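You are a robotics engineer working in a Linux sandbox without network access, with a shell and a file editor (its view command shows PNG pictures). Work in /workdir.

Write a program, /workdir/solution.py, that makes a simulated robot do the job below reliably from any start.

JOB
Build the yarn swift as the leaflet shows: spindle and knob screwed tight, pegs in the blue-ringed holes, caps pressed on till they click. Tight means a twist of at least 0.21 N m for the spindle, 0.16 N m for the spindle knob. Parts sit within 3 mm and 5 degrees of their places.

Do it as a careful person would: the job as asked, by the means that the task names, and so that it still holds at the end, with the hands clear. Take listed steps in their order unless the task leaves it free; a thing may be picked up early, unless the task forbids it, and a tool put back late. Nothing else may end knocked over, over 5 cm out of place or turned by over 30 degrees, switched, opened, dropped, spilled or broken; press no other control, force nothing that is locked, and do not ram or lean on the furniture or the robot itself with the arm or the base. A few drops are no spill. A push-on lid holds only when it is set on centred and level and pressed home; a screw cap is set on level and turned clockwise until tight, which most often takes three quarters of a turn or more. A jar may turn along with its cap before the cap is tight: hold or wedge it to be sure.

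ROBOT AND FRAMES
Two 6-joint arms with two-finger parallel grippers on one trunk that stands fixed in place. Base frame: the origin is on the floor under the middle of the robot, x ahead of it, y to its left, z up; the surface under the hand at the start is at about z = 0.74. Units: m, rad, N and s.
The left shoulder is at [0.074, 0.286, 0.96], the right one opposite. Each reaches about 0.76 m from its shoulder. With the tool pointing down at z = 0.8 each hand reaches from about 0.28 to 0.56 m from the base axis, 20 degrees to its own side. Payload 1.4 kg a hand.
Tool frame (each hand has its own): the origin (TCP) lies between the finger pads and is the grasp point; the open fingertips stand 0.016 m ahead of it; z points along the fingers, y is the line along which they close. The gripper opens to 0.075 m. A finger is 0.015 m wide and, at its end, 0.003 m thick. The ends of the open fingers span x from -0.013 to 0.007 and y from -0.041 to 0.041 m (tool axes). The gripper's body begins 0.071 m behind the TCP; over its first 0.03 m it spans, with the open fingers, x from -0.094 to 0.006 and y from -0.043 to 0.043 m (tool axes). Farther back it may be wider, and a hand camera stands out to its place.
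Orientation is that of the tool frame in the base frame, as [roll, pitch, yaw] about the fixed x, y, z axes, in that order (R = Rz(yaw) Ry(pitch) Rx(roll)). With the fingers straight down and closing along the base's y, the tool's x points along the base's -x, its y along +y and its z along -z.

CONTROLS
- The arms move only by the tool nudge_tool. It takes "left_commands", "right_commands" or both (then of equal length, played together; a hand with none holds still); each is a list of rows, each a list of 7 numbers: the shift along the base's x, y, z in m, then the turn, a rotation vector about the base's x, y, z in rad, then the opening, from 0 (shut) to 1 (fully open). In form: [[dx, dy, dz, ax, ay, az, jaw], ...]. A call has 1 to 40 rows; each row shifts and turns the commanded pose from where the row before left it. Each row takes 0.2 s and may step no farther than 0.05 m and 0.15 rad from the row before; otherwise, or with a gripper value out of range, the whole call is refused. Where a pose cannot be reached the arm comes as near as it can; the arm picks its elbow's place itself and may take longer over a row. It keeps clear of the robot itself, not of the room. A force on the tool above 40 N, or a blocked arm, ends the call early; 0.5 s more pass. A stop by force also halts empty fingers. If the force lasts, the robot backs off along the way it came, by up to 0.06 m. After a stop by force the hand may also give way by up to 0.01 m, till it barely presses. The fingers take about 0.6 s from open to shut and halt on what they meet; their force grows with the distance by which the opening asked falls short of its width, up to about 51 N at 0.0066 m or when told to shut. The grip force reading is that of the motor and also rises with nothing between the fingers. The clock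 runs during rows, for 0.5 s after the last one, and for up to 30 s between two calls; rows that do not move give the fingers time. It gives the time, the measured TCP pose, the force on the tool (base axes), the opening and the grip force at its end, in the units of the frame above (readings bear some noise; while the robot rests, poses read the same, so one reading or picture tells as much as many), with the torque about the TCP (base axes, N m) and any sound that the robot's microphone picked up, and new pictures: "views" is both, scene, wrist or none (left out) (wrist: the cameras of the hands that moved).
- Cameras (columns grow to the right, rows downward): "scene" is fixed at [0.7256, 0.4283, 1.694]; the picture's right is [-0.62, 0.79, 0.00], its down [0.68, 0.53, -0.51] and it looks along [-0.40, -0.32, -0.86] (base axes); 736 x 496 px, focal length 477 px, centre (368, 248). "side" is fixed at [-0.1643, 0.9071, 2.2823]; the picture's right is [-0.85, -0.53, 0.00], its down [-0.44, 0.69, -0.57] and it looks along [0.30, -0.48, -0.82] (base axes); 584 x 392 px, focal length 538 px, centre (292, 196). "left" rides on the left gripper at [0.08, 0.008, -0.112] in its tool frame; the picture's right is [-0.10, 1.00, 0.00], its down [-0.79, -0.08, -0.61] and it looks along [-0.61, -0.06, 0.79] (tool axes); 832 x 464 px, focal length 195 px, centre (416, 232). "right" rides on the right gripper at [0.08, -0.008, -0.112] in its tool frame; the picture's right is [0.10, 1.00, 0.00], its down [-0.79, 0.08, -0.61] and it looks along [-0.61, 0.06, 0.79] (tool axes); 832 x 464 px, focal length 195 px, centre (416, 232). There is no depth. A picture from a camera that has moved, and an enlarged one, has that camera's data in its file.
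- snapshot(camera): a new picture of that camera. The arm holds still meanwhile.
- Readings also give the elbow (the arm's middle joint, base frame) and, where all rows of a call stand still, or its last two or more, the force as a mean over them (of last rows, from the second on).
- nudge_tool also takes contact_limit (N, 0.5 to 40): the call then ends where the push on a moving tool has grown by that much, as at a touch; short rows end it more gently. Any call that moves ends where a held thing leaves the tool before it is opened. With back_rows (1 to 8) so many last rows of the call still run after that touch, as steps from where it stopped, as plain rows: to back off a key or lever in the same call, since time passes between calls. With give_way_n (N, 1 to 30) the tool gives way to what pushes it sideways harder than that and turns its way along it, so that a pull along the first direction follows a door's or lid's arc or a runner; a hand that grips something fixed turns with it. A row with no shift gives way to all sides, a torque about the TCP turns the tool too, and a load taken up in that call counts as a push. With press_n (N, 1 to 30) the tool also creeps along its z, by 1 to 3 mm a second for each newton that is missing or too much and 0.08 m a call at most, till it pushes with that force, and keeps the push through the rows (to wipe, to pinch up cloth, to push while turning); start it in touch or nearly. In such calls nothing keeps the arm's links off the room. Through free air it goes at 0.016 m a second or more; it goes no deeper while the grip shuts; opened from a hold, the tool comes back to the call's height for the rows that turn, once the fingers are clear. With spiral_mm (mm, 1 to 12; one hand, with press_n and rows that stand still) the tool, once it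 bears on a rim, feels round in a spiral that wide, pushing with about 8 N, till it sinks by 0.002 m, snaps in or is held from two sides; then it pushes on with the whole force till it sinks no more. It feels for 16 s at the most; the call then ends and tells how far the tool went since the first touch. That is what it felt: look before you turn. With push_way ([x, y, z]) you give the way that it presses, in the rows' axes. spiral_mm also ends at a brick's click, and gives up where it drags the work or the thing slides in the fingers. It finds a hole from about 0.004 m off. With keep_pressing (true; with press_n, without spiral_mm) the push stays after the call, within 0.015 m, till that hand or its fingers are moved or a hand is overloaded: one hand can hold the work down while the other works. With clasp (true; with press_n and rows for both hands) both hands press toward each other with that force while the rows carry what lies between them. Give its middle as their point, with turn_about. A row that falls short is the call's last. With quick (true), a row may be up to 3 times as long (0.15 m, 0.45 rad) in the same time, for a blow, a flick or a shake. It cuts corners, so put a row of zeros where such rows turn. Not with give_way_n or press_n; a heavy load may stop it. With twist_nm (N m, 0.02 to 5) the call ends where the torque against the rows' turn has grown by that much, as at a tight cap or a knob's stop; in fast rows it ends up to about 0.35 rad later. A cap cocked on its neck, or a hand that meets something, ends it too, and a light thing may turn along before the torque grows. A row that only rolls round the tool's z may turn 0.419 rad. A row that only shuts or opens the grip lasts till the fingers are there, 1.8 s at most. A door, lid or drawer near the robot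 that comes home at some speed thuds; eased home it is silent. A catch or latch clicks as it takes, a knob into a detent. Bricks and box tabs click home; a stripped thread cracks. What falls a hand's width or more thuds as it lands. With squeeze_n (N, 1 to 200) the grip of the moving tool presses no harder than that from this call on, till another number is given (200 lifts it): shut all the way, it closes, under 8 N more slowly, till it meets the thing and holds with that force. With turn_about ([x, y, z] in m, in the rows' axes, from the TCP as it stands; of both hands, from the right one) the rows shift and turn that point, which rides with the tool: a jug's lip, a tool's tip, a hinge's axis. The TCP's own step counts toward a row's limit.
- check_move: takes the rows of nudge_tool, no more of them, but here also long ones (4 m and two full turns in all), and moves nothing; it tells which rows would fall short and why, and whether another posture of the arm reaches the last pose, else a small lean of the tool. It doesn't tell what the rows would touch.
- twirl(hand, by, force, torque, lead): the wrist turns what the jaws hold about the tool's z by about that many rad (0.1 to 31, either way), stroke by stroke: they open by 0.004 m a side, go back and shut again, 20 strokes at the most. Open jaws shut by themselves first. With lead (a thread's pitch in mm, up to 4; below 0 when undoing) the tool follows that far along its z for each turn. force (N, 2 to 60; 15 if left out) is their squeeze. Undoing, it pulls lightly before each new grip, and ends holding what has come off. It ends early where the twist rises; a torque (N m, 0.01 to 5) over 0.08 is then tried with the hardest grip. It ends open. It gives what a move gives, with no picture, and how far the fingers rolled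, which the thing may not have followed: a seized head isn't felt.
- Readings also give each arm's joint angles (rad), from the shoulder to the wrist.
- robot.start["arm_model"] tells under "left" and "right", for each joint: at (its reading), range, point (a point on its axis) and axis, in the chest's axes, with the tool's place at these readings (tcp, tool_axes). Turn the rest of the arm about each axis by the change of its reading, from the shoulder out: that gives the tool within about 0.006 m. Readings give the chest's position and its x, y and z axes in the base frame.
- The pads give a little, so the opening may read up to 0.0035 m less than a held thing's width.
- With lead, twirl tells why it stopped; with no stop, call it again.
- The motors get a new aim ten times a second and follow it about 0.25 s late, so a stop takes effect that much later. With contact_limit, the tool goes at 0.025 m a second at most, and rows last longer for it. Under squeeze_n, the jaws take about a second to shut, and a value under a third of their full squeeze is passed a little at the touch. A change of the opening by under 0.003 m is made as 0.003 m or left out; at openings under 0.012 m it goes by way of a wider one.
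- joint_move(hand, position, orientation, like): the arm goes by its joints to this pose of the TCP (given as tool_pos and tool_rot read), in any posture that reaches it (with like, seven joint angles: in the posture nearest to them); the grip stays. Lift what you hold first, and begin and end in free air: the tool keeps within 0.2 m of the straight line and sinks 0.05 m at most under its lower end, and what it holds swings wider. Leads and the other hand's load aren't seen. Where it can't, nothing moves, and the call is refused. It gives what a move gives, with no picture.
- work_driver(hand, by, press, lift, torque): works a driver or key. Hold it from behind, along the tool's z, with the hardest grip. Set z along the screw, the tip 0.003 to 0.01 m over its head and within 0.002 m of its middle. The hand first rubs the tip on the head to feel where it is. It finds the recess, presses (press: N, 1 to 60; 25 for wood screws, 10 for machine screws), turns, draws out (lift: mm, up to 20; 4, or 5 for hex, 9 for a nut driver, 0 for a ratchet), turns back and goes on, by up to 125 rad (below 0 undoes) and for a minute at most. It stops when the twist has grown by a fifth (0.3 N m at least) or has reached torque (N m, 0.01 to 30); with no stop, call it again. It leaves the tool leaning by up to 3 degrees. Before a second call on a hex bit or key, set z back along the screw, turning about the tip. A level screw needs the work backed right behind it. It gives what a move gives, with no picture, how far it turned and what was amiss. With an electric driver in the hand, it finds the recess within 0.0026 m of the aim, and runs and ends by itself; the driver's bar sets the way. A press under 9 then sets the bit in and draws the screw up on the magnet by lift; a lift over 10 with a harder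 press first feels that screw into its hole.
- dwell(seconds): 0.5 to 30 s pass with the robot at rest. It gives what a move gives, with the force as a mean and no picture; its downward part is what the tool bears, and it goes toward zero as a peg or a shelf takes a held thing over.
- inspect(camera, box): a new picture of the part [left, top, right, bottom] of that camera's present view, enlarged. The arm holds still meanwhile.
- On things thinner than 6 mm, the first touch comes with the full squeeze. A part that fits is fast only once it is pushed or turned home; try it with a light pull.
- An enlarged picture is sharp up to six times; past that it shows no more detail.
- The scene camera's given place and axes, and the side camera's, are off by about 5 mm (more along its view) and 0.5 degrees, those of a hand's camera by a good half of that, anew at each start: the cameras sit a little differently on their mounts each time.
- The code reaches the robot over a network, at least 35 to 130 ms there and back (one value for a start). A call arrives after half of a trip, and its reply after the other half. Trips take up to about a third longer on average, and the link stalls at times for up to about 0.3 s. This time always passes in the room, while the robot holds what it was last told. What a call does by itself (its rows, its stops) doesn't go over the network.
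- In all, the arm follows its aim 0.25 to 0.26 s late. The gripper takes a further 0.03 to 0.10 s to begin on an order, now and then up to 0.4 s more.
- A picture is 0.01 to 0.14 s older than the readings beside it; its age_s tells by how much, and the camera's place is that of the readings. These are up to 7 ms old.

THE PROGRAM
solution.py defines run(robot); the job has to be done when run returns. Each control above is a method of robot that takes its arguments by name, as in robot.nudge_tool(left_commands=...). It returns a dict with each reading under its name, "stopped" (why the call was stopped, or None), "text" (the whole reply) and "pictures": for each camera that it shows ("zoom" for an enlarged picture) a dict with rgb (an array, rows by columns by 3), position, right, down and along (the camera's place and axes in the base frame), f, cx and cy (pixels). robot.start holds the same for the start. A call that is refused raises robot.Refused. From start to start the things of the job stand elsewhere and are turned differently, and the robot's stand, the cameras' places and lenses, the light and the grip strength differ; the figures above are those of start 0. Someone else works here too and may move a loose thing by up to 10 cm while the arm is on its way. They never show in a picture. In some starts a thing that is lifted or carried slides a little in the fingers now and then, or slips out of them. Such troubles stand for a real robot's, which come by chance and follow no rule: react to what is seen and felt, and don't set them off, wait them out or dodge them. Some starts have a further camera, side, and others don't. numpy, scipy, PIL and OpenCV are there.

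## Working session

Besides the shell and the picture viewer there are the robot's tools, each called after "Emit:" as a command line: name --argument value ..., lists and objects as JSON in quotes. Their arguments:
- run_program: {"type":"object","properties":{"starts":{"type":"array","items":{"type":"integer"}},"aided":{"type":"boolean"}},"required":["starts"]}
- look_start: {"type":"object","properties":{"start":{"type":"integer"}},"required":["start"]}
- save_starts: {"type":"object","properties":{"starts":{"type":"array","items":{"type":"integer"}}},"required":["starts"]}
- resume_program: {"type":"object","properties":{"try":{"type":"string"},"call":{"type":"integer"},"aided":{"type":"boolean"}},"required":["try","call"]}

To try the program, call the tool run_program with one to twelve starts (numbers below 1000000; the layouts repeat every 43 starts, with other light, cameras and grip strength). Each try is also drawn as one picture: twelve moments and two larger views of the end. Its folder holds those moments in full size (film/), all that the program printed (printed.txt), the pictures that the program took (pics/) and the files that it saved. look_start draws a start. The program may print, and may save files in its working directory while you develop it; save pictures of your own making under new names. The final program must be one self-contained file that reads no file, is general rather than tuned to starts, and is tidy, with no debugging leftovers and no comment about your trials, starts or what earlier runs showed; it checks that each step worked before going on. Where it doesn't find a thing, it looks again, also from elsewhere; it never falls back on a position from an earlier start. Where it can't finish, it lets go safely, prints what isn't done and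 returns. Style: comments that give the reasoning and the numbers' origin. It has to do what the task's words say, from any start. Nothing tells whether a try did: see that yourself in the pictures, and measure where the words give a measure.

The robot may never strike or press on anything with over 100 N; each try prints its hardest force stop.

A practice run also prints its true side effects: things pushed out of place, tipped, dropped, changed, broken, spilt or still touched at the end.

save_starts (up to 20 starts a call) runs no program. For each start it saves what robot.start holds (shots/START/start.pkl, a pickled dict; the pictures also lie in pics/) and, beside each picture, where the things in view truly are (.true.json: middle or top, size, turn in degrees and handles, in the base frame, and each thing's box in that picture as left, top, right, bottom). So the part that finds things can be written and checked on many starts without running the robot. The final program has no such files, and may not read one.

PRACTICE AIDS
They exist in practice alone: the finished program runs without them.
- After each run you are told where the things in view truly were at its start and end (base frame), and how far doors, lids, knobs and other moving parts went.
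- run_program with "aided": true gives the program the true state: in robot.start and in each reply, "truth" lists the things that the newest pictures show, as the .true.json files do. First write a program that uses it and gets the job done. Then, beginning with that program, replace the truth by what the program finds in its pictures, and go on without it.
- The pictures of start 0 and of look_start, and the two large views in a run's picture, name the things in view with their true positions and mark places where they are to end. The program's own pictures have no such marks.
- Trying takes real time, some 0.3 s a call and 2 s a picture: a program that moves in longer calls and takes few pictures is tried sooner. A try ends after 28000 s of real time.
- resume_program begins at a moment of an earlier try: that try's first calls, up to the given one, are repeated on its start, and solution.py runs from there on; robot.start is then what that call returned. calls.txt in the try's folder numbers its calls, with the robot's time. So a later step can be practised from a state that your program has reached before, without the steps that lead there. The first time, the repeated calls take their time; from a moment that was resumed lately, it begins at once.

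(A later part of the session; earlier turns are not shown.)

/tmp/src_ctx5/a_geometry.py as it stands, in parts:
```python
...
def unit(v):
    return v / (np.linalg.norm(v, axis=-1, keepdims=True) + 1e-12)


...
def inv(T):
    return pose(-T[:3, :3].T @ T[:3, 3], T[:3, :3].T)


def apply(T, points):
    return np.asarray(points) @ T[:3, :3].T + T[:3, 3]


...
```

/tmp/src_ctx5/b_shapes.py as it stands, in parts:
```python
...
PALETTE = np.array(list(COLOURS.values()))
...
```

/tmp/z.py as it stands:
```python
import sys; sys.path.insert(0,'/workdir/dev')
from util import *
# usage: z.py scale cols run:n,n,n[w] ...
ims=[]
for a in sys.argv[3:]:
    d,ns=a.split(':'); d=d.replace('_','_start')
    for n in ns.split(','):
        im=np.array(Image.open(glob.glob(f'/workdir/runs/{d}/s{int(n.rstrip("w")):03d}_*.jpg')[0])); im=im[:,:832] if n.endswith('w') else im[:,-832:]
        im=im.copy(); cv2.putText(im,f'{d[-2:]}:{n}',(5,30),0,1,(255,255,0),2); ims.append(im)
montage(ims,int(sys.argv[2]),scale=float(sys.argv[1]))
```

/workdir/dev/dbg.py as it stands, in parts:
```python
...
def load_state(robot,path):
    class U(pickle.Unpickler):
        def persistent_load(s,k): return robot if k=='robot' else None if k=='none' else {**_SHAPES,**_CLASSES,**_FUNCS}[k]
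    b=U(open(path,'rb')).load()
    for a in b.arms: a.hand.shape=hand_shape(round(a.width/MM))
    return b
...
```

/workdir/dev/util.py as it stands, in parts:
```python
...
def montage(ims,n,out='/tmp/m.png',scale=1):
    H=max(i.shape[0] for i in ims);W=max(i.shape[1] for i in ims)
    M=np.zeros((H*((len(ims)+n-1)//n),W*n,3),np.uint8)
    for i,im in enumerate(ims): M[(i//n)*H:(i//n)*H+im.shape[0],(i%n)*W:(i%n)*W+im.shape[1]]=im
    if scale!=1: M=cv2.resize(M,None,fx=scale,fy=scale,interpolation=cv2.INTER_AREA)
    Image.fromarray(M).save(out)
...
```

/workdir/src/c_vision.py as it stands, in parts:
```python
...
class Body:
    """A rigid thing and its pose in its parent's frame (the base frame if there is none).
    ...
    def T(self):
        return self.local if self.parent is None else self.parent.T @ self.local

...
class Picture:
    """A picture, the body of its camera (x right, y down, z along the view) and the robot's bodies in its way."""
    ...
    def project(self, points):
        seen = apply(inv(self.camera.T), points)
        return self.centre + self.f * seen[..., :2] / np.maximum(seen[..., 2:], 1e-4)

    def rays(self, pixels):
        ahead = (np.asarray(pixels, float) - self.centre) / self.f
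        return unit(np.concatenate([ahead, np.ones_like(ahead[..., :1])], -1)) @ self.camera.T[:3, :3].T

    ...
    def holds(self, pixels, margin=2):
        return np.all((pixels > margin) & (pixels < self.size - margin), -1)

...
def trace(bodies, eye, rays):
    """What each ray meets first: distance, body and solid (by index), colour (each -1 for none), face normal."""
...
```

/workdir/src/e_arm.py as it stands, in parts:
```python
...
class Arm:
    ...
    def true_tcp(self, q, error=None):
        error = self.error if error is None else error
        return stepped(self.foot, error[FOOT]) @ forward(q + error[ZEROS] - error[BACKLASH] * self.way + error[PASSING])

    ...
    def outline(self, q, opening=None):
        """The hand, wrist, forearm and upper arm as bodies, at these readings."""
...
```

```bash
cd /workdir && for s in 7 8; do echo "#### $s"; awk '/== step7_0/{f=1} f' runs/027_start$s/printed.txt | cut -c1-300 | head -40; done
```

```text
#### 7
== step7_0 call 615 t 1072 cpu 179
plan peg 4.6 stops 0 [('r', 50, 45, 0.8), ('r', 50, 45, 0.8)]
examine peg 0.94 (0.5 0.3 0.7 | 0.1 0.5 0.0) tilt 1
[91] examine peg 0.93 (0.1 -0.3 -0.4 | 0.1 1.9 0.1) tilt 3
[92] at grip (1.1 0.8 1.4 | 0.1 -0.3 -0.0) width 14.4
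[93] peg 0.88/83 in hand (0.6 1.5 0.7 | -2.7 -0.3 -0.3) plan peg 0.8 stops 0 [('r', 0, 43, 0.8)]
== hover628 call 628 t 1087 cpu 181
[94] peg 0.92/76 in hand (0.9 -0.9 3.1 | -2.0 -0.1 0.0) miss (3.2 4.5 13.6 | 2.0 -1.2 0.0)
[95] peg 0.92/48 in hand (1.0 0.1 -0.0 | 0.3 0.0 0.1) miss (-0.3 -2.1 -1.0 | -0.1 0.0 -0.0)
[96] peg 0.89/45 in hand (1.1 0.2 -0.4 | 0.2 0.0 0.2) miss (-0.9 -2.3 -0.9 | -0.2 0.5 -0.0)
[97] peg 0.92/50 in hand (1.1 0.1 -0.3 | 0.4 0.1 0.2) miss (0.9 0.2 0.7 | -0.2 0.2 -0.0)
15:(0.5 -1.0 14.4) 12:(-0.3 -0.5 11.9) 9:(0.2 0.6 9.7) 1:(0.0 -0.4 3.6) 0:(0.4 -0.4 3.4) [98] peg 0.91/44 in hand (1.2 -0.1 0.4 | 0.2 0.0 0.3) LEFT 12.4
[99] peg 0.88/42 in hand (1.1 0.1 0.2 | -0.3 0.0 0.2) miss (-0.0 -0.7 -3.8 | -0.4 0.6 -0.0)
[100] peg 0.92/48 in hand (1.2 -0.1 0.6 | -0.4 0.0 0.3) miss (1.3 0.3 -1.7 | 0.2 -0.3 0.0)
15:(0.5 0.6 17.0) 12:(-0.6 -1.7 12.7) 9:(0.4 -0.6 13.7) 1:(-0.3 -0.8 4.3) 0:(-0.2 -0.4 4.4) [101] peg 0.90/42 in hand (1.2 0.1 -0.4 | 0.8 0.1 0.3) LEFT 12.1
[102] peg 0.92/49 in hand (1.2 0.0 0.2 | -0.0 0.0 0.2) miss (-0.5 -0.2 1.2 | -0.8 0.6 -0.0)
15:(-0.1 -0.4 16.9) 12:(-0.4 -0.8 15.0) 9:(-0.8 -1.3 12.2) 1:(-1.3 -2.0 3.5) 0:(-0.9 -2.4 3.6) [103] peg 0.95/39 in hand (1.2 0.1 -0.1 | 0.4 0.1 0.2) LEFT 12.2
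[104] peg 0.96/48 in hand (1.3 -0.0 0.9 | -0.7 -0.0 0.3) miss (-0.8 -0.3 0.7 | -0.1 0.0 -0.0)
15:(0.5 -0.5 17.5) 12:(0.2 -0.0 16.9) 9:(-0.0 -0.1 13.4) 1:(-1.3 -1.4 2.6) 0:(-1.1 -1.3 2.7) [105] peg 0.95/40 in hand (1.4 0.1 -0.2 | 0.4 0.1 0.4) LEFT 11.7
[106] peg 0.96/50 in hand (1.3 0.3 -0.3 | 0.0 0.0 0.3) miss (0.8 -3.1 2.7 | -0.8 -0.3 0.0)
[107] peg 0.94/48 in hand (1.3 0.1 -0.0 | 0.2 0.0 0.4) miss (-0.4 1.0 2.3 | 0.3 1.0 -0.0)
15:(-0.6 -0.9 14.3) 12:(-0.5 -0.3 13.9) 9:(0.1 -0.0 13.2) 1:(-1.0 -1.3 2.7) 0:(-0.9 -1.2 3.0) [108] peg 0.95/39 in hand (1.3 0.2 -0.2 | 0.3 0.1 0.3) LEFT 12.3
[109] peg 0.95/44 in hand (1.3 0.1 -0.2 | 0.2 0.0 0.2) miss (-2.9 -1.4 -1.1 | -0.8 0.6 -0.0)
[110] peg 0.94/50 in hand (1.3 -0.1 0.4 | 0.2 0.0 0.2) miss (-1.0 2.4 1.6 | -0.1 -0.0 -0.0)
[111] peg 0.96/50 in hand (1.3 0.4 -1.0 | 0.8 0.1 0.3) miss (0.8 -1.4 0.9 | -0.5 0.6 -0.0)
15:(-1.0 -1.8 15.1) 12:(-1.6 -1.9 12.4) 9:(-0.7 -0.4 12.3) 1:(-0.2 0.4 3.3) 0:(-0.3 0.5 3.0) [112] peg 0.95/44 in hand (1.3 -0.1 0.6 | -0.1 0.0 0.2) LEFT 11.1
[113] peg 0.95/56 in hand (1.3 0.1 0.4 | -0.3 0.0 0.2) miss (3.3 3.0 3.1 | 0.5 -0.4 0.0)
[114] peg 0.96/46 in hand (1.3 -0.0 0.5 | -0.2 0.0 0.2) miss (-0.8 -2.2 -0.8 | -0.1 -0.0 -0.0)
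[115] peg 0.98/51 in hand (1.3 0.4 -0.9 | 0.4 0.1 0.4) miss (0.4 -0.6 4.0 | 0.0 0.0 0.0)
[116] peg 0.94/54 in hand (1.2 -0.0 0.7 | -0.7 -0.0 0.2) miss (1.5 1.7 3.8 | 0.8 -0.8 0.0)
[117] peg 0.96/50 in hand (1.3 0.1 0.2 | -0.1 0.0 0.3) miss (-0.6 -0.0 1.8 | 0.2 -0.2 0.0)
15:(-0.4 -0.5 14.1) 12:(-0.4 -0.6 11.2) 9:(-0.7 -0.2 9.3) 1:(-1.1 -1.5 2.4) 0:(-0.6 -1.3 2.3) [118] peg 0.95/40 in hand (1.3 0.3 -0.5 | 0.3 0.0 0.3) LEFT 12.2
[119] peg 0.96/46 in hand (1.3 -0.1 0.7 | -0.3 0.0 0.3) miss (-0.9 -3.4 -0.0 | -0.3 0.3 -0.0)
[120] peg 0.96/54 in hand (1.3 0.3 -0.1 | -0.2 0.0 0.3) miss (0.7 0.8 4.0 | 0.5 -0.5 0.0)
[121] peg 0.94/53 in hand (1.3 0.2 0.3 | -0.7 -0.0 0.3) miss (0.9 0.9 3.7 | 0.7 -0.8 0.0)
[122] peg 0.94/52 in hand (1.3 0.2 -0.4 | 0.1 0.1 0.4) miss (0.4 0.2 3.2 | 0.2 -0.3 0.0)
[123] peg 0.96/50 in hand (1.3 0.0 -0.2 | 0.5 0.1 0.3) miss (0.2 -0.0 1.9 | -0.3 0.0 -0.0)
15:(-0.9 -1.8 14.0) 12:(-1.0 -1.3 13.4) 9:(-0.2 -0.2 11.2) 1:(-0.9 -0.7 2.4) 0:(-0.4 -0.7 2.7) [124] peg 0.95/40 in hand (1.2 -0.1 0.6 | -0.0 0.0 0.2) LEFT 11.9
[125] peg 0.95/38 in hand (1.3 0.1 -0.0 | 0.1 0.1 0.3) miss (-3.9 0.5 -3.3 | -1.3 0.9 -0.0)
[126] peg 0.94/50 in hand (1.3 0.1 -0.1 | 0.1 0.0 0.3) miss (1.0 -0.8 -0.5 | -0.3 -0.3 -0.0)
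#### 8
== step7_0 call 556 t 916 cpu 121
plan peg 5.0 stops 0 [('r', 50, 45, 0.9), ('r', 50, 45, 1.0)]
examine peg 0.91 (2.6 1.5 -2.3 | -1.8 2.4 -0.0) tilt 3
[69] examine peg 0.92 (-0.5 -0.7 1.2 | -1.0 1.0 -0.0) tilt 4
[70] at grip (-0.6 -0.0 -1.0 | 0.1 -0.0 -0.1) width 14.3
[71] peg 0.83/94 in hand (0.0 0.7 -0.1 | -3.0 -0.3 -0.6) plan peg 1.4 stops 0 [('r', 0, 42, 1.4)]
AMISS (-4.5 -0.0 -9.2 | -1.1 1.0 0.1)
== hover570 call 570 t 936 cpu 124
[72] peg 0.73/93 in hand (0.5 -1.7 -0.7 | 0.7 0.0 -0.1) miss (-11.7 -2.3 -0.2 | -2.6 0.9 0.0)
[73] peg 0.76/93 in hand (0.4 -0.1 0.4 | 0.0 0.0 0.2) miss (0.2 2.7 -1.9 | 0.3 -0.1 -0.0)
[74] peg 0.66/93 [75] peg 0.69/93 in hand (0.4 -0.2 1.0 | -0.6 -0.0 0.1) miss (-1.0 -1.1 -3.9 | -0.0 -0.1 -0.0)
[76] peg 0.76/93 in hand (0.4 0.2 -1.2 | 1.0 0.1 0.0) miss (0.2 -0.4 2.5 | -0.5 0.2 0.0)
15:(0.7 -2.7 10.8) 12:(1.3 -1.2 11.2) 9:(-0.0 -0.4 7.9) 1:(1.1 -0.5 3.4) 0:(0.7 -0.0 2.8) [77] peg 0.84/80 in hand (0.5 0.2 -1.3 | 0.6 0.1 0.1) LEFT 13.0
[78] peg 0.79/92 in hand (0.4 -0.5 1.5 | -0.6 -0.0 0.0) miss (2.5 0.0 3.1 | -0.2 -0.3 0.0)
[79] peg 0.72/80 in hand (0.3 0.2 -1.0 | 0.9 0.0 -0.0) miss (-2.5 -2.5 -5.6 | -0.6 0.6 0.0)
[80] peg 0.76/93 in hand (0.3 -0.0 0.0 | 0.2 0.0 -0.0) miss (-0.2 0.2 -2.8 | -0.6 0.9 0.0)
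15:(-0.3 -3.4 10.3) 12:(-1.1 -2.1 11.0) 9:(2.5 -2.0 11.9) 1:(0.7 -1.0 4.2) 0:(0.8 -0.8 4.5) [81] peg 0.86/81 in hand (0.5 0.1 -0.1 | 0.3 0.0 0.1) LEFT 12.7
[82] peg 0.80/93 in hand (0.4 -0.0 1.2 | -1.1 -0.1 0.0) miss (0.4 -2.8 -0.4 | 0.5 -0.2 -0.0)
AMISS (1.6 -0.3 9.8 | 0.9 -0.9 0.0)
[83] peg 0.80/94 in hand (0.4 -0.0 -0.4 | 0.2 0.0 0.0) miss (3.5 -0.5 10.6 | 0.8 -0.7 -0.0)
[84] peg 0.77/95 in hand (0.4 0.1 -0.4 | 0.3 0.0 0.1) miss (0.9 -0.9 0.1 | -0.3 0.5 0.0)
15:(-1.1 -0.9 11.4) 12:(-1.4 -1.1 7.1) 9:(-1.3 -1.6 6.4) 1:(-0.8 -1.6 2.9) 0:(-1.1 -1.2 3.1) [85] peg 0.75/81 in hand (0.4 0.2 -0.8 | 0.7 0.0 0.0) LEFT 12.7
[86] peg 0.77/94 in hand (0.3 -0.2 0.6 | -0.1 -0.0 -0.1) miss (-0.0 1.1 2.4 | -0.9 0.4 0.0)
15:(-1.0 -1.6 14.2) 12:(-1.2 -1.2 8.4) 9:(-0.9 -1.5 8.4) 1:(-0.8 -1.2 2.2) 0:(-0.7 -1.2 2.7) [87] peg 0.78/81 in hand (0.4 0.3 -1.0 | 0.8 0.0 0.0) LEFT 12.8
[88] peg 0.78/92 in hand (0.4 -0.1 -0.1 | 0.8 0.1 0.0) miss (-1.9 -4.4 3.3 | -1.7 1.7 0.0)
[89] peg 0.80/79 in hand (0.4 -0.2 0.7 | -0.3 -0.0 0.0) miss (0.6 -2.7 -5.7 | 0.0 -0.1 -0.0)
[90] peg 0.74/93 in hand (0.3 -0.2 0.5 | 0.0 -0.0 -0.1) miss (1.7 0.2 0.1 | -0.0 -0.2 -0.0)
15:(-1.5 -2.1 12.3) 12:(-2.4 -1.7 9.1) 9:(0.4 0.7 14.0) 1:(-1.3 -0.0 3.4) 0:(-0.8 -0.2 3.7) [91] peg 0.79/78 in hand (0.4 0.3 -0.7 | 0.5 0.0 -0.0) LEFT 12.5
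[92] peg 0.76/91 in hand (0.4 -0.2 1.3 | -1.1 -0.1 -0.0) miss (-2.3 -1.4 -0.7 | 0.3 -0.1 -0.0)
AMISS (0.2 -0.5 8.4 | 0.5 -0.6 -0.0)
[93] peg 0.82/94 in hand (0.4 0.1 0.1 | -0.6 -0.1 -0.0) miss (0.5 0.9 9.8 | 1.0 -1.0 -0.0)
[94] peg 0.80/94 in hand (0.4 0.2 -1.0 | 0.9 0.1 0.1) miss (-1.3 -1.1 0.4 | -0.7 0.5 0.0)
15:(-1.6 -0.6 12.6) 12:(-0.7 -1.5 9.5) 9:(-0.7 -1.3 8.3) 1:(-0.4 -0.6 2.8) 0:(-0.5 -0.4 2.2) [95] peg 0.81/80 in hand (0.4 0.1 -0.6 | 0.4 0.0 0.0) LEFT 12.6
[96] peg 0.76/92 in hand (0.4 -0.2 1.1 | -0.6 -0.0 0.0) miss (-0.2 1.1 -0.9 | -0.2 0.3 0.0)
15:(-1.4 -1.2 13.5) 12:(-0.5 -0.3 11.1) 9:(0.1 0.3 8.0) 1:(0.1 0.3 4.5) 0:(0.2 0.3 4.1) [97] peg 0.80/80 in hand (0.5 0.3 -1.1 | 0.6 0.0 0.1) LEFT 12.7
[98] peg 0.73/92 in hand (0.4 -0.2 0.7 | 0.0 0.0 0.0) miss (-0.8 -3.5 1.4 | -0.9 0.6 0.0)
[99] peg 0.77/92 in hand (0.4 0.1 -0.6 | 0.9 0.1 0.1) miss (2.2 -0.7 -0.7 | -0.5 0.4 0.0)
[100] peg 0.72/92 in hand (0.4 -0.0 0.5 | -0.5 -0.0 -0.0) miss (-0.5 -0.7 -4.3 | -0.2 0.0 0.0)
[101] peg 0.76/92 in hand (0.4 -0.1 0.2 | 0.3 0.0 -0.1) miss (0.0 0.1 0.0 | -0.3 -0.0 0.0)
15:(-2.7 -1.4 10.1) 12:(-2.2 -1.4 11.1) 9:(-0.8 0.2 11.8) 1:(1.7 -0.7 1.6) 0:(2.4 -1.3 0.8) [102] peg 0.80/69 in hand (0.4 0.2 0.0 | -0.2 -0.0 -0.0) LEFT 7.3
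```

```bash
cd /workdir && cp solution.py /tmp/solution_029.py && awk '/^def guarded/{f=1} f' solution.py | tail -n +5; python - <<'E'
import json,glob
for s in range(0,20):
    f=glob.glob(f'/workdir/shots/{s}/pics/*scene.json')
    if f:
        d=json.load(open(f[0])); print(s,{k:d[k] for k in d if k in('position','f','along','width','height')})
E
ls runs | tr '\n' ' '
```

```text
def make(gain,centre,takeup,F2):
    def steer(self,path,pace=1.0,press=None):
        aims,last=[],self.q
        F=np.array([0.19,F2[0]+F2[1]*norm(forward(self.q)[:2,3]),0.3,0.25,0.33,0.29])*DEG
        lag=np.clip(self.aim-self.q-self.sag(self.q),-F,F)
        for q in path:
            share=np.clip((q-last)/(0.1*DEG),-1,1)
            lag=np.round(share)*F if centre else lag+np.abs(share)*(np.sign(share)*F-lag)
            if takeup and not aims: aims.append(last+self.sag(last)+lag)
            aims.append(q+self.sag(q)+lag); last=q
        self.run(aims,pace)
        amiss=self.q-last
        self.aim=self.aim+(0.8 if norm((forward(self.q)-forward(last))[:3,3])>0.006 else gain)*amiss
    return steer
def run(robot):
    b=Bench(Counted(robot)); a=b.right; log=[]; rng=np.random.default_rng(here())
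    b.left.run([PARKED],1.0)
    V={'old':Arm.steer,'g.2':make(0.2,False,False,(0.35,0.8)),'g.2c':make(0.2,True,False,(0.35,0.8)),'g.2ct':make(0.2,True,True,(0.35,0.8))}
    for pi,(reach,lean) in enumerate(((0.36,15),(0.58,42))):
        T=a.foot@pose(R=rot(Z*0.35))@pose([reach,0,-0.02],rot(-Y*lean*DEG)@DOWN)
        tip=inv(T)@pose(T[:3,3]-Z*0.065)
        Arm.steer=V['g.2']; a.steer([a.joints_for(shifted(T,Z*0.02))]); 
        z=[]
        for i in range(6): a.send([a.aim]); z.append(a.q/DEG)
        print('zero rows\n',np.array(z)-z[0])
        for name,f in V.items():
            Arm.steer=f; E=[]
            for i in range(12):
                G=shifted(T,rng.normal(0,0.001,3)); e=[]
                for h,r in ((0.015,0.002),(0.003,0),(0.003,0),(-0.003,0)):
                    W=shifted(G,Z*h+rng.normal(0,r,3)); a.line(W,0.3); e.append((a.hand.T@tip-W@tip)[:3,3]@rot(Z*0.35)/MM)
                    log.append((name,pi,h,a.aim.copy(),a.q.copy(),a.joints_for(W)))
                E.append(e)
            E=np.array(E)[1:]; print(pi,name.ljust(6),'mean',*E.mean(0).round(1),'rms',*np.sqrt((E**2).mean(0)).round(1))
    pickle.dump(log,open('log.pkl','wb'))
0 {'position': [0.7256, 0.4283, 1.694], 'along': [-0.4034, -0.315, -0.8591], 'f': 476.9}
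1 {'position': [0.8758, -0.6157, 1.6358], 'along': [-0.4183, 0.5391, -0.731], 'f': 540.4}
2 {'position': [1.0618, 0.4257, 1.4718], 'along': [-0.6545, -0.3871, -0.6494], 'f': 529.2}
3 {'position': [1.2081, -0.6571, 1.7394], 'along': [-0.6252, 0.4595, -0.6309], 'f': 681.4}
4 {'position': [1.3984, 0.2044, 1.8159], 'along': [-0.6911, -0.1848, -0.6987], 'f': 681.4}
5 {'position': [0.0654, -0.1455, 1.8443], 'along': [0.252, 0.2207, -0.9422], 'f': 473.5}
6 {'position': [0.2332, 0.2506, 1.9185], 'along': [0.1323, -0.0883, -0.9873], 'f': 489.5}
7 {'position': [0.7817, -0.6062, 1.6557], 'along': [-0.3696, 0.5284, -0.7643], 'f': 533.6}
8 {'position': [1.0213, -0.4577, 1.557], 'along': [-0.5824, 0.5256, -0.6201], 'f': 655.3}
9 {'position': [1.0024, 0.3934, 1.691], 'along': [-0.5346, -0.2234, -0.815], 'f': 506.6}
10 {'position': [0.1164, -1.0824, 1.6685], 'along': [0.2113, 0.7373, -0.6417], 'f': 681.4}
11 {'position': [1.2197, 0.2148, 1.5357], 'along': [-0.7454, -0.1149, -0.6566], 'f': 623.9}
12 {'position': [1.138, -0.0905, 1.6733], 'along': [-0.6583, 0.1132, -0.7442], 'f': 590.4}
13 {'position': [0.9018, -0.4063, 1.7025], 'along': [-0.5175, 0.3282, -0.7902], 'f': 542.0}
14 {'position': [0.5535, -0.9183, 1.4426], 'along': [-0.1473, 0.7589, -0.6343], 'f': 486.0}
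15 {'position': [1.0376, 0.1938, 1.6146], 'along': [-0.6746, -0.0666, -0.7352], 'f': 596.2}
16 {'position': [0.3135, -0.8682, 1.4384], 'along': [0.0468, 0.7879, -0.614], 'f': 508.0}
17 {'position': [1.1112, -0.4695, 1.5401], 'along': [-0.6578, 0.4027, -0.6365], 'f': 544.4}
18 {'position': [0.3373, 0.6824, 1.7088], 'along': [0.1023, -0.5351, -0.8386], 'f': 434.4}
19 {'position': [-0.0639, 0.8264, 2.3223], 'along': [0.2879, -0.4823, -0.8274], 'f': 681.4}
002_start0 003_start6 004_start0 004_start16 004_start2 005_start7 006_start0 006_start1 007_start0 008_start0 009_start0 010_start0 011_start0 011_start2 012_start1 012_start10 012_start11 012_start14 012_start16 012_start4 012_start5 012_start6 012_start8 012_start9 013_start14 013_start6 014_start14 015_start14 016_start14 017_start14 018_start14 019_start14 020_start14 021_start14 022_start14 023_start14 024_start14 025_start1 025_start4 025_start6 025_start9 026_start1 026_start15 026_start6 026_start7 026_start8 027_start1 027_start6 027_start7 027_start8 028_start1 028_start8 029_start1 029_start6 029_start7 029_start8 
```

```bash
cd /workdir && cat > /tmp/t.py <<'E'
exec(open('/workdir/dev/relook.py').read())
for s in (1,6,7,8):
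    b=load_state(None,f'runs/027_start{s}/step7_0.pkl')
    holes=np.array([st.goal.T[:3,3] for st in b.steps if st.number==8])
    print(s,holes[:,:2].round(2).tolist())
a=b.left
for q in ([1.0,-0.25,2.0,1.25,0,0],[1.0,-0.25,2.0,1.25,0,1.6],[1.0,-0.25,2.0,1.25,0,-1.6],[0.7,-0.25,2.0,1.25,0,1.5],[0.7,-0.25,2.0,1.25,0.0,1.5]):
    q=np.array(q); T=a.true_tcp(q); C=T@a.mount
    pts=np.array([[.25,-.25,.82],[.6,-.2,.82],[.6,.3,.82],[.25,.3,.82],[.4,0,.82]])
    seen=apply(inv(C),pts); print(q,'tcp',T[:3,3],'cam',C[:3,3],'along',C[:3,2]); print((np.array([416,232])+195*seen[:,:2]/seen[:,2:]).round().tolist(),seen[:,2].round(2))
E
python /tmp/t.py; cat dev/dry.py | head -60; cat dev/mock.py | head -80
```

```text
1 [[0.26, -0.02], [0.56, -0.02], [0.41, 0.13], [0.41, -0.17]]
6 [[0.28, -0.02], [0.52, -0.2], [0.49, 0.01], [0.31, -0.23]]
7 [[0.44, 0.15], [0.33, -0.13], [0.25, 0.07], [0.52, -0.05]]
8 [[0.26, 0.19], [0.46, -0.03], [0.24, -0.02], [0.47, 0.18]]
[ 1.   -0.25  2.    1.25  0.    0.  ] tcp [0.17 0.46 0.98] cam [0.11 0.39 1.09] along [ 0.44  0.54 -0.72]
[[1439.0, 1259.0], [-1261.0, -490.0], [177.0, 216.0], [264.0, 64.0], [-422.0, -290.0]] [-0.09  0.09  0.36  0.2   0.11]
[ 1.   -0.25  2.    1.25  0.    1.6 ] tcp [0.15 0.52 0.99] cam [0.08 0.56 1.1 ] along [ 0.54 -0.33 -0.77]
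[[227.0, 356.0], [338.0, 371.0], [446.0, 320.0], [352.0, 265.0], [325.0, 339.0]] [0.57 0.75 0.58 0.39 0.57]
[ 1.   -0.25  2.    1.25  0.   -1.6 ] tcp [0.23 0.48 0.99] cam [0.28 0.42 1.1 ] along [-0.43  0.42 -0.8 ]
[[-2674.0, 2428.0], [6.0, 986.0], [160.0, -1825.0], [567.0, 35.0], [26379.0, -35804.0]] [-0.04 -0.17  0.04  0.19  0.  ]
[ 0.7  -0.25  2.    1.25  0.    1.5 ] tcp [0.21 0.48 0.99] cam [0.15 0.54 1.1 ] along [ 0.47 -0.43 -0.77]
[[269.0, 354.0], [376.0, 362.0], [476.0, 297.0], [360.0, 245.0], [354.0, 329.0]] [0.6  0.75 0.53 0.36 0.56]
[ 0.7  -0.25  2.    1.25  0.    1.5 ] tcp [0.21 0.48 0.99] cam [0.15 0.54 1.1 ] along [ 0.47 -0.43 -0.77]
[[269.0, 354.0], [376.0, 362.0], [476.0, 297.0], [360.0, 245.0], [354.0, 329.0]] [0.6  0.75 0.53 0.36 0.56]
"""Dry run: belief = truth, ideal arm. Checks logic and planning. usage: dry.py start [side]"""
import sys,os,io,contextlib; sys.path.insert(0,'/workdir/dev')
import lib
from lib import *
from mock import Mock
G=lib.__dict__
def make(s,side=False):
    m=Mock(s); m.r['text']=''; m.start['text']=''; m.n=0
    b=Bench(m); k=b.kit=Kit(); TL=truthlist(s); T={t['name']:t for t in TL}
    rack=np.array(T['peg rack']['centre']) if 'peg rack' in T else np.array(T['bar rest']['centre'])-[.04,.67,0]
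    rest=rack+[.04,.67,0]
    b.things=[Body('table',TABLE,pose([rest[0]+.16,rest[1]-.335,.74]))]
    k.rack.shape=RACK; k.rack.put(pose([*rack[:2],.74])); k.rest.put(pose([*rest[:2],.74])); k.leaflet.put(flat([rest[0]+.24,rest[1]-.37,.74],-.2))
    b.things+=[k.leaflet,k.rack,k.rest]
    for body,hole in zip(k.pegs,RACK_HOLES): body.put(k.rack.T@pose(hole)); b.things.append(body)
    caps=[t for t in TL if t['name']=='peg cap']
    for body,t in [(x,T.get(NAMES[x.name])) for x in(k.pale_foot,k.dark_foot,k.pale_arm,k.dark_arm,k.spindle,k.bush,k.knob)]+list(itertools.zip_longest(k.caps,caps[:4])):
        if t is None: t=dict(centre=rack+[-.05,.14+.04*len(b.things)%3*.02,0],yaw=0,tilt=0); print('made up',body.name)
        R=rot(Z*t['yaw']*DEG)@rot(X*t['tilt']*DEG)
        if side and body is k.pale_arm: R=rot(Z*.1)@rot(X*90*DEG); t=dict(centre=rest+[0,.15,0])
        body.put(pose(np.array(t['centre'])-R@body.shape.middle,R))
        body.put(shifted(body.T,-Z*gaps_under(apply(body.T,body.shape.points),b.things).min())); b.things.append(body)
    for x in b.things: x.play=spread(1,1,1,1)
    b.steps=leaflet(k); return b,k
def patch(b):
    def look(self,arm,at,points): return {x:1.0 for x in at}
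    Bench.look=look; G['examine']=lambda bench,arm,body:True; G['mark']=lambda *a:None
    def steer(self,path,pace=1.0,press=None):
        self.run(path,pace)
        if press and press>10 and self.held and self.held.shape is CAP: self.sounds+='snap'
    Arm.steer=steer
    nudge=b.robot.nudge_tool
    def nudge_tool(**kw):
        r=nudge(**kw); b.robot.n+=1
        for a in b.arms:
            if a.side+'_commands' in kw:
                w=kw[a.side+'_commands'][-1][6]*.075
                if w==0:
                    x=a.held or min(b.things[4:],key=lambda x:x.shape.gap(apply(inv(x.T)@a.hand.T,PAD[None]),1)); w=width_of(x.shape,inv(x.T)@a.hand.T)
                r[a.side+'_grip_width']=w
        return r
    b.robot.nudge_tool=nudge_tool
    def turn(arm,stroke,goal,far):
        arm.steer([arm.joints_for(T) for T in stroke]); return 0.01 if far else 1
    G['turn']=turn
    sd=G['set_down']
    def set_down(bench,arm,hand):
        x=arm.held; sd(bench,arm,hand)
        if x.shape is SPINDLE and angle(x.axis,Z)>1:
            h=unit(x.axis*[1,1,0]); x.put(turned(x.T,swing(x.axis,h*np.sin(105*DEG)+Z*np.cos(105*DEG)),x.middle))
        x.put(shifted(x.T,-Z*gaps_under(apply(x.T,x.shape.points),b.things).min()))
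    G['set_down']=set_down
if __name__=='__main__':
    s=int(sys.argv[1]); b,k=make(s,len(sys.argv)>2); patch(b); t=time.time(); out=io.StringIO()
    with contextlib.redirect_stdout(out):
        try:
            for a in b.arms: park(b,a)
            build(b,k,b.steps); k.pale_arm.local=k.pale_arm.local@pose(R=rot(Z*.2)); build(b,k,b.steps); clear_hands(b); print('ALL DONE')
        except Exception as e: print('CRASH',repr(e),' < '.join(f'{t.name}:{t.lineno}' for t in traceback.extract_tb(e.__traceback__)[::-1][:6]))
    open(f'/tmp/dry{s}.txt','w').write(out.getvalue())
"""Kinematics-only stand-in for the robot: catches crashes without a simulator run."""
import sys,os,runpy; sys.path.insert(0,'/workdir/dev')
from lib import *
class Mock:
    class Refused(Exception): pass
    def __init__(s,n):
        s.start=pickle.load(open(f'/workdir/shots/{n}/start.pkl','rb')); s.r={k:v for k,v in s.start.items() if k!='pictures'}; s.calls=0; s.pics=0; s.r['stopped']=None
    def nudge_tool(s,**k):
        s.calls+=1; s.r=dict(s.r)
        for side in('left','right'):
            rows=k.get(side+'_commands')
            if rows is None: continue
            s.r['clock']+=.2*len(rows)
            assert 1<=len(rows)<=40
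            T=pose(s.r[side+'_tool_pos'],Rotation.from_euler('xyz',s.r[side+'_tool_rot']).as_matrix())
            for r in rows:
                assert norm(r[:3])<=.05 and norm(r[3:6])<=.15 and 0<=r[6]<=1,r
                T=stepped(T,np.array(r[:6]))
            s.r[side+'_tool_pos']=list(T[:3,3]); s.r[side+'_tool_rot']=list(Rotation.from_matrix(T[:3,:3]).as_euler('xyz')); s.r[side+'_grip_width']=max(r[6]*.075,.03)
        s.r['clock']+=.6
        return s.r
    def twirl(s,**k): return s.r
    def dwell(s,**k): return s.r
    def blank(s,c):
        s.pics+=1; p=dict(s.start['pictures'][c]); p['rgb']=np.full_like(p['rgb'],100); return p
    def snapshot(s,camera): return {'pictures':{camera:s.blank(camera)}}
    def inspect(s,camera,box): return {'pictures':{'zoom':s.blank(camera)}}
if __name__=='__main__':
    n=int(sys.argv[1]); d=f'/tmp/mock_start{n}'; os.makedirs(d,exist_ok=True); os.chdir(d)
    m=Mock(n); t=time.time(); runpy.run_path('/workdir/solution.py')['run'](m); print('calls',m.calls,'pics',m.pics,'clock',m.r['clock'],'cpu',time.time()-t)
```

```bash
cd /workdir && cat > /tmp/t.py <<'E'
exec(open('/workdir/dev/relook.py').read())
b=load_state(None,f'runs/027_start1/step7_0.pkl')
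a=b.left
g=np.array([(x,y,.82) for x in np.arange(.2,.66,.05) for y in np.arange(-.3,.36,.05)])
ims=[]
for q in ([1.0,-0.25,2.0,1.25,0.7,1.6],[1.0,-0.25,2.0,1.25,0.85,1.6],[1.0,-0.25,2.0,1.1,0.7,1.5],[1.0,-0.25,2.0,1.25,0.7,0]):
    q=np.array(q); T=a.true_tcp(q); C=T@a.mount
    pic=Picture(dict(rgb=np.zeros((464,832,3)),f=195,cx=416,cy=232),Body('c',T=C),[])
    px=pic.project(g); d=trace(a.outline(q,.075),C[:3,3],unit(g-C[:3,3]))[0]
    ok=pic.holds(px,20)&(d>1)
    print(q,'tcp',T[:3,3],'cam',C[:3,3],'seen',ok.mean().round(2),'lowest',apply(T,a.hand.shape.corners).min(0))
    uv=np.stack(np.meshgrid(np.arange(0,832,2),np.arange(0,464,2)),-1).reshape(-1,2)
    dep,own,_,col,n=trace(b.things+a.outline(q,.075)+[b.stand],C[:3,3],pic.rays(uv))
    im=np.where(own[:,None]<0,255,np.exp(PALETTE[col][:,:1])*np.exp(np.c_[PALETTE[col][:,1],0*col,-PALETTE[col][:,2]])*120*(0.7+0.3*n[:,2:])).clip(0,255).reshape(232,416,3).astype(np.uint8)
    for p in px: cv2.circle(im,tuple((p/2).astype(int)),1,(255,0,0),-1)
    ims.append(im)
montage(ims,2,scale=1.2)
E
python /tmp/t.py
```

```text
[ 1.   -0.25  2.    1.25  0.7   1.6 ] tcp [0.24 0.47 1.01] cam [0.12 0.54 1.04] seen 0.94 lowest [0.08 0.4  0.99]
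[ 1.   -0.25  2.    1.25  0.85  1.6 ] tcp [0.25 0.45 1.02] cam [0.14 0.53 1.03] seen 1.0 lowest [0.09 0.39 1.  ]
[ 1.   -0.25  2.    1.1   0.7   1.5 ] tcp [0.25 0.49 1.01] cam [0.13 0.56 1.04] seen 0.98 lowest [0.09 0.42 0.99]
[ 1.   -0.25  2.    1.25  0.7   0.  ] tcp [0.24 0.41 1.03] cam [0.12 0.37 1.09] seen 0.36 lowest [0.09 0.34 1.  ]
```

View /tmp/m.png

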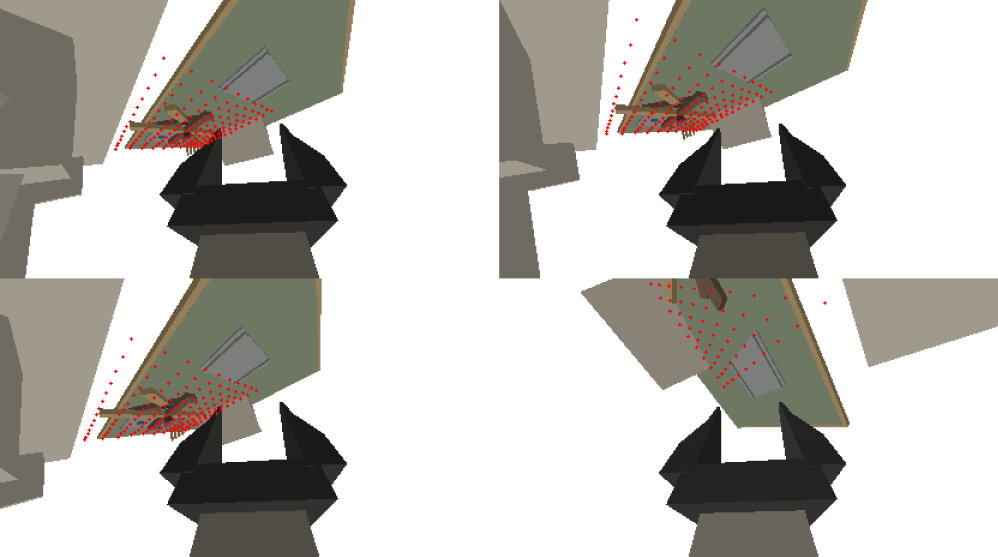

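```bash
cd /workdir && grep -n "SEATED? peg\|seek\|LOST\|anew\|== step\|CRASH" runs/027_start7/printed.txt | cut -c1-200 | head -70; echo; tail -12 runs/027_start6/printed.txt | cut -c1-420
```

```text
3:== step0_0 call 21 t 47 cpu 57
12:[5] == step1_0 call 43 t 99 cpu 62
24:== step2_0 call 80 t 134 cpu 67
36:[18] LOST spindle
37:== step2_1 call 102 t 166 cpu 73
38:seek spindle
40:== step2_2 call 106 t 169 cpu 76
54:[25] LOST spindle
55:== step2_3 call 127 t 199 cpu 86
56:seek spindle
58:== step2_4 call 131 t 201 cpu 89
59:Starting the step anew: no grip brings the spindle to its place
60:== step2_5 call 131 t 201 cpu 95
61:Starting the step anew: no grip brings the spindle to its place
62:== step2_6 call 133 t 216 cpu 102
63:seek spindle
65:== step2_7 call 136 t 216 cpu 104
89:[37] LOST spindle
90:== step2_8 call 172 t 273 cpu 119
91:seek spindle
93:== step2_9 call 176 t 276 cpu 122
122:== step3_0 call 340 t 609 cpu 137
135:== step4_0 call 381 t 652 cpu 146
146:== step5_0 call 416 t 695 cpu 155
157:== step6_0 call 450 t 730 cpu 160
183:== step7_0 call 615 t 1072 cpu 179
234:== step7_1 call 827 t 1244 cpu 206
273:[174]  SEATED? peg (-2.3 3.8 -1.1 | 0.5 1.8 -0.0)
274:== step7_2 call 1005 t 1389 cpu 228
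285:[182]  SEATED? peg (-1.3 0.8 0.1 | 0.3 0.5 -0.0)
286:== step8_0 call 1041 t 1427 cpu 234
297:[190]  SEATED? peg (0.6 1.0 -0.7 | 0.3 -0.9 -0.0)
298:== step9_0 call 1077 t 1465 cpu 240
310:[199]  SEATED? peg (2.0 3.3 1.1 | 2.3 -1.1 -0.0)
311:== step9_1 call 1116 t 1501 cpu 245
324:[210] dark arm 0.68/343 peg 0.10/147 peg 0.58/24 [211] dark arm 0.68/343 peg 0.10/147 peg 0.62/24 LOST peg
325:== step9_2 call 1155 t 1546 cpu 257
326:seek peg
331:Starting the step anew: the peg wasn't found
332:== step9_3 call 1215 t 1742 cpu 295
333:seek peg
335:== step9_4 call 1218 t 1742 cpu 298
336:Starting the step anew: no grip brings the peg to its place
337:== step9_5 call 1218 t 1742 cpu 301
338:Starting the step anew: no grip brings the peg to its place
339:== step9_6 call 1218 t 1742 cpu 304
340:seek peg
345:Starting the step anew: the peg wasn't found
346:== step9_7 call 1277 t 1937 cpu 339
347:seek peg
349:== step9_8 call 1280 t 1937 cpu 341
362:[221]  SEATED? peg (0.3 -1.2 0.9 | -0.0 -0.1 0.0)
363:== step10_0 call 1320 t 1976 cpu 348
366:[222] LOST peg
367:== step10_1 call 1324 t 1990 cpu 351
368:seek peg
373:Starting the step anew: the peg wasn't found
374:== step10_2 call 1385 t 2190 cpu 386
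375:seek peg
377:== step10_3 call 1388 t 2190 cpu 388
378:Starting the step anew: no grip brings the peg to its place
379:== step10_4 call 1388 t 2190 cpu 391
380:Starting the step anew: no grip brings the peg to its place
381:== step10_5 call 1388 t 2190 cpu 394
382:seek peg
384:== step10_6 call 1391 t 2190 cpu 396
385:Starting the step anew: no grip brings the peg to its place
386:== step10_7 call 1391 t 2190 cpu 398
387:Starting the step anew: no grip brings the peg to its place
388:== step10_8 call 1391 t 2190 cpu 401

Starting the step anew: no place to set the peg down
== step7_11 call 1787 t 1889 cpu 335
Starting the step anew: no place to set the peg down
== step7_12 call 1787 t 1889 cpu 336
Starting the step anew: no place to set the peg down
== step7_13 call 1787 t 1889 cpu 337
Starting the step anew: no place to set the peg down
== step7_14 call 1787 t 1889 cpu 337
Starting the step anew: no place to set the peg down
== step7_15 call 1787 t 1889 cpu 338
CRASH Trouble('fifteen tries failed') build:2040 < go:2150 < guarded:2144
== crash call 1787 t 1889 cpu 338
```

```bash
cd /workdir && awk '/== step2_0/{f=1} /== step3_0/{f=0} f' runs/027_start7/printed.txt | cut -c1-220 | head -50; python /tmp/z.py 0.55 3 027_7:19,20,21,22,23,24,25,26,27
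```

```text
== step2_0 call 80 t 134 cpu 67
plan spindle 21.7 stops 50 [('l', 32, 44, 9.2), ('l', np.int64(32), 5, 1.7), ('l', 56, 45, 3.1), ('l', 56, 60, 1.7)]
examine spindle 0.92 (-0.3 -0.4 0.1 | -0.2 -0.3 -0.2) tilt 105
[14] examine spindle 0.88 (0.1 -0.0 0.2 | -0.1 0.5 -0.3) tilt 106
[15] at grip (3.0 -0.4 3.2 | -0.4 -0.3 0.2) width 30.4
AMISS (-1.0 4.8 -20.8 | 2.2 1.0 0.1)
[16] spindle 0.95/205 in hand (-0.3 -1.5 1.5 | 0.7 0.0 -0.6) plan spindle 9.3 stops 50 [('l', 0, 5, 1.5), ('l', 56, 45, 3.1), ('l', 56, 60, 1.7)]
AMISS (-3.7 0.2 -10.8 | 1.3 0.8 0.0)
[17] spindle 0.76/216 in hand (0.7 0.4 0.6 | -2.2 0.3 -0.4) set down (2.0 -0.6 5.6 | -0.0 -0.5 0.1)
AMISS (2.6 -2.0 8.9 | -0.2 -0.6 0.1)
plan spindle 10.4 stops 50 [('l', 56, 58, 5.7), ('l', 56, 60, 1.7)]
examine spindle 0.33 (-10.0 0.3 -10.1 | -114.3 88.1 99.6) tilt 10
[18] LOST spindle
== step2_1 call 102 t 166 cpu 73
seek spindle
spindle 0.84
== step2_2 call 106 t 169 cpu 76
plan spindle 7.8 stops 0 [('l', 56, 44, 3.1), ('l', 56, 60, 1.7)]
examine spindle 0.62 (0.1 0.4 -1.0 | 1.2 3.0 0.3) tilt 101
[19] examine spindle 0.64 (-11.5 5.2 1.2 | 5.9 -0.6 173.5) tilt 104
[20] plan spindle 17.1 stops 20 [('l', 6, 1, 0.6), ('l', np.int64(6), 0, 0.4), ('l', 10, 30, 1.6), ('l', np.int64(10), 55, 4.9), ('l', 49, 15, 0.3), ('l', 49, 15, 0.3)]
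examine spindle 0.72 (10.8 -5.3 5.6 | 60.6 123.0 -36.8) tilt 113
[21] plan spindle 8.6 stops 20 [('l', 56, 53, 3.8), ('l', 56, 60, 1.7)]
examine spindle 0.68 (-10.2 4.6 -5.7 | -15.2 -2.4 168.5) tilt 105
[22] plan spindle 17.1 stops 20 [('l', 6, 0, 0.6), ('l', np.int64(6), 0, 0.4), ('l', 10, 30, 1.6), ('l', np.int64(10), 55, 4.9), ('l', 49, 15, 0.3), ('l', 49, 15, 0.3)]
examine spindle 0.69 (9.6 -4.5 5.8 | 62.9 120.3 -42.5) tilt 113
[23] plan spindle 7.7 stops 20 [('l', 55, 53, 2.9), ('l', 55, 60, 1.8)]
examine spindle 0.67 (-7.2 3.9 -6.3 | -19.4 -5.1 170.9) tilt 102
[24] plan spindle 17.1 stops 20 [('l', 6, 3, 0.6), ('l', np.int64(6), 0, 0.4), ('l', 10, 30, 1.6), ('l', np.int64(10), 55, 4.9), ('l', 49, 15, 0.3), ('l', 49, 15, 0.3)]
examine spindle 0.47 (13.0 -6.9 -0.3 | 64.1 139.2 -36.6) tilt 100
[25] LOST spindle
== step2_3 call 127 t 199 cpu 86
seek spindle
spindle 0.81
== step2_4 call 131 t 201 cpu 89
Starting the step anew: no grip brings the spindle to its place
== step2_5 call 131 t 201 cpu 95
Starting the step anew: no grip brings the spindle to its place
== step2_6 call 133 t 216 cpu 102
seek spindle
spindle 0.78
== step2_7 call 136 t 216 cpu 104
plan spindle 7.8 stops 0 [('l', 56, 44, 3.1), ('l', 56, 60, 1.7)]
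examine spindle 0.65 (0.4 -0.4 -0.6 | 0.9 2.4 0.0) tilt 101
[26] examine spindle 0.65 (-11.9 5.4 0.9 | 3.5 0.6 175.0) tilt 103
[27] plan spindle 15.6 stops 20 [('l', 6, 2, 0.5), ('l', np.int64(6), 0, 1.4), ('l', 23, 45, 1.4), ('l', np.int64(23), 40, 2.8), ('l', 49, 15, 0.3), ('l', 49, 15, 0.3)]
examine spindle 0.68 (10.3 -4.5 5.1 | 59.6 127.3 -30.2) tilt 113
[28] plan spindle 8.3 stops 20 [('l', 56, 53, 3.5), ('l', 56, 60, 1.7)]
examine spindle 0.57 (-8.8 3.6 -5.0 | -12.3 1.3 170.6) tilt 105
[29] plan spindle 15.7 stops 20 [('l', 6, 0, 0.6), ('l', np.int64(6), 0, 1.4), ('l', 23, 45, 1.4), ('l', np.int64(23), 40, 2.8), ('l', 49, 15, 0.3), ('l', 49, 15, 0.3)]
```

View /tmp/m.png

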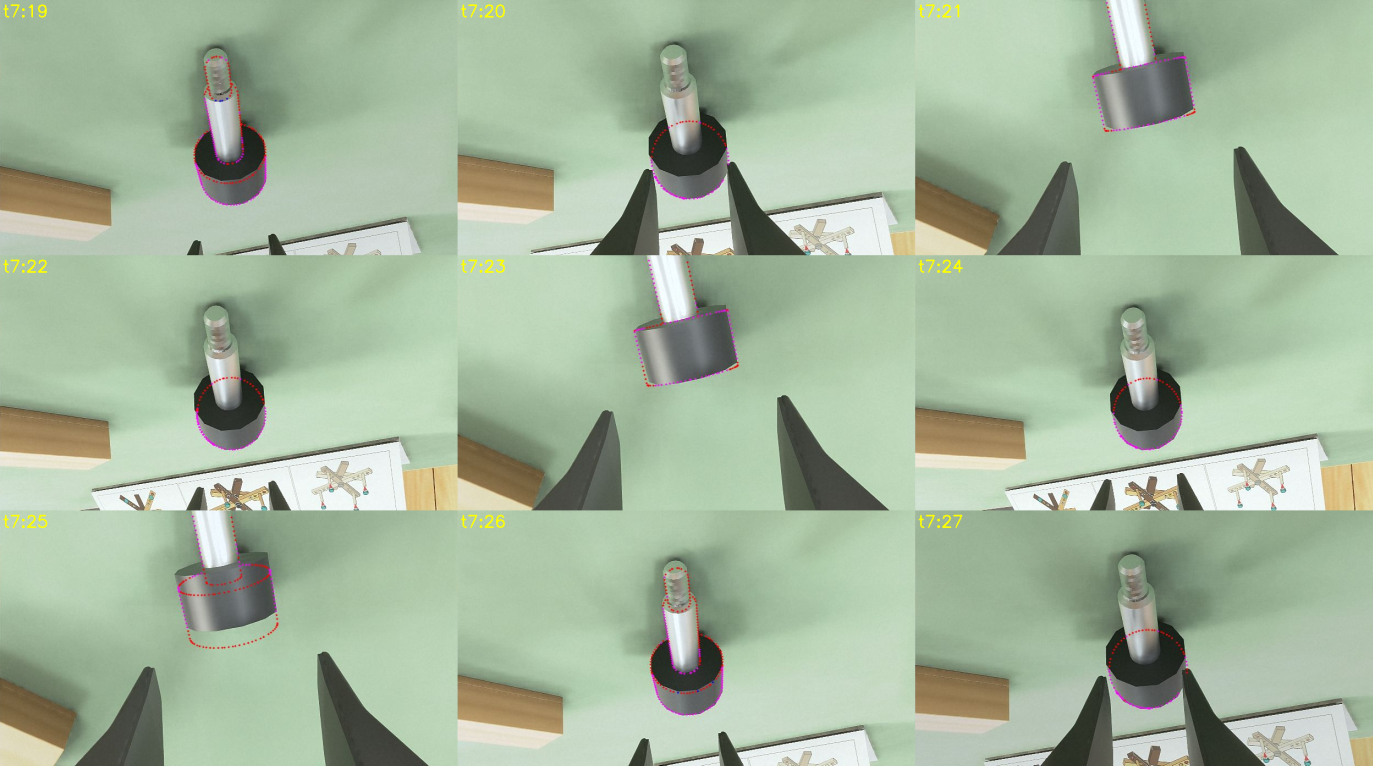

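```bash
cd /workdir && grep -n " 0\.[01][0-9]/" runs/027_start6/printed.txt | cut -c1-330 | head -8; grep -n "== step7\|anew\|LOST\|  !" runs/027_start6/printed.txt | cut -c1-200| head -30; sed -n 326,336p runs/027_start7/printed.txt | cut -c1-200; cat dev/replay.py
```

```text
401:15:(-1.2 -0.5 14.5) 12:(0.5 -0.7 12.8) 9:(-0.4 -2.0 6.2) 1:(0.7 -3.1 1.7) 0:(-0.0 -2.5 1.5) [343] peg 0.91/45 pale arm 0.27/275 dark arm 0.55/110 [344] peg 0.69/99 pale foot 0.51/0 pale arm 0.10/0 dark arm 0.10/151 in hand (1.2 -0.0 -0.0 | 0.3 0.0 0.1) LEFT 0.6
402:[345] pale foot 0.70/0 pale arm 0.06/125 dark arm 0.07/165 peg 0.05/123 [346] pale arm 0.03/6 dark arm 0.02/55 SEATED? peg (2.1 -1.1 6.6 | -0.5 -0.7 -0.0)
419:[351] peg 0.83/120 pale foot 0.01/69 pale arm 0.02/182 dark arm 0.02/303 [352] peg 0.85/120 in hand (0.1 -0.2 -0.3 | -0.6 -0.2 -0.5) miss (2.2 -85.2 17.0 | 0.8 -0.9 -0.0)
124:== step7_0 call 547 t 907 cpu 126
173:== step7_1 call 749 t 1051 cpu 150
222:== step7_2 call 950 t 1192 cpu 175
266:== step7_3 call 1144 t 1334 cpu 201
312:== step7_4 call 1346 t 1504 cpu 251
356:== step7_5 call 1543 t 1643 cpu 271
395:== step7_6 call 1722 t 1778 cpu 293
403:== step7_0 call 1747 t 1802 cpu 306
407:[347] LOST peg
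408:== step7_1 call 1750 t 1812 cpu 307
412:== step7_2 call 1769 t 1860 cpu 318
420:== step7_3 call 1784 t 1882 cpu 325
421:[353] peg 0.87/137 in hand (0.2 1.3 0.3 | -2.4 -0.3 -0.3) Starting the step anew: no grip brings the peg to its place
422:== step7_4 call 1787 t 1889 cpu 329
423:Starting the step anew: no place to set the peg down
424:== step7_5 call 1787 t 1889 cpu 330
425:Starting the step anew: no place to set the peg down
426:== step7_6 call 1787 t 1889 cpu 330
427:Starting the step anew: no place to set the peg down
428:== step7_7 call 1787 t 1889 cpu 331
429:Starting the step anew: no place to set the peg down
430:== step7_8 call 1787 t 1889 cpu 332
431:Starting the step anew: no place to set the peg down
432:== step7_9 call 1787 t 1889 cpu 333
433:Starting the step anew: no place to set the peg down
434:== step7_10 call 1787 t 1889 cpu 334
435:Starting the step anew: no place to set the peg down
436:== step7_11 call 1787 t 1889 cpu 335
437:Starting the step anew: no place to set the peg down
438:== step7_12 call 1787 t 1889 cpu 336
seek peg




Starting the step anew: the peg wasn't found
== step9_3 call 1215 t 1742 cpu 295
seek peg
peg 1.00
== step9_4 call 1218 t 1742 cpu 298
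Starting the step anew: no grip brings the peg to its place
from lib import *
import lib
class Replay:
    def __init__(s,n):
        s.log=pickle.load(open(f'/workdir/runs/012_start{n}/log.pkl','rb')); s.start=s.log['start']; s.i=-1
    def snapshot(s,camera): return {'pictures':{camera:s.log['scene'] if camera=='scene' else s.log['views'][s.i][2]}}
def replay_bench(n):
    r=Replay(n); b=Bench(r)
    def travel(arm,q):
        if norm(q-PARKED*arm.mirror)<.01: arm.q=q.copy(); arm.place_bodies()
        else: r.i+=1; arm.take_in(r.log['views'][r.i][1])
    b.travel=travel
    for a in b.arms: travel(a,PARKED*a.mirror)
    return b
STARTS=[1,4,5,6,8,9,10,11,14,16]
```

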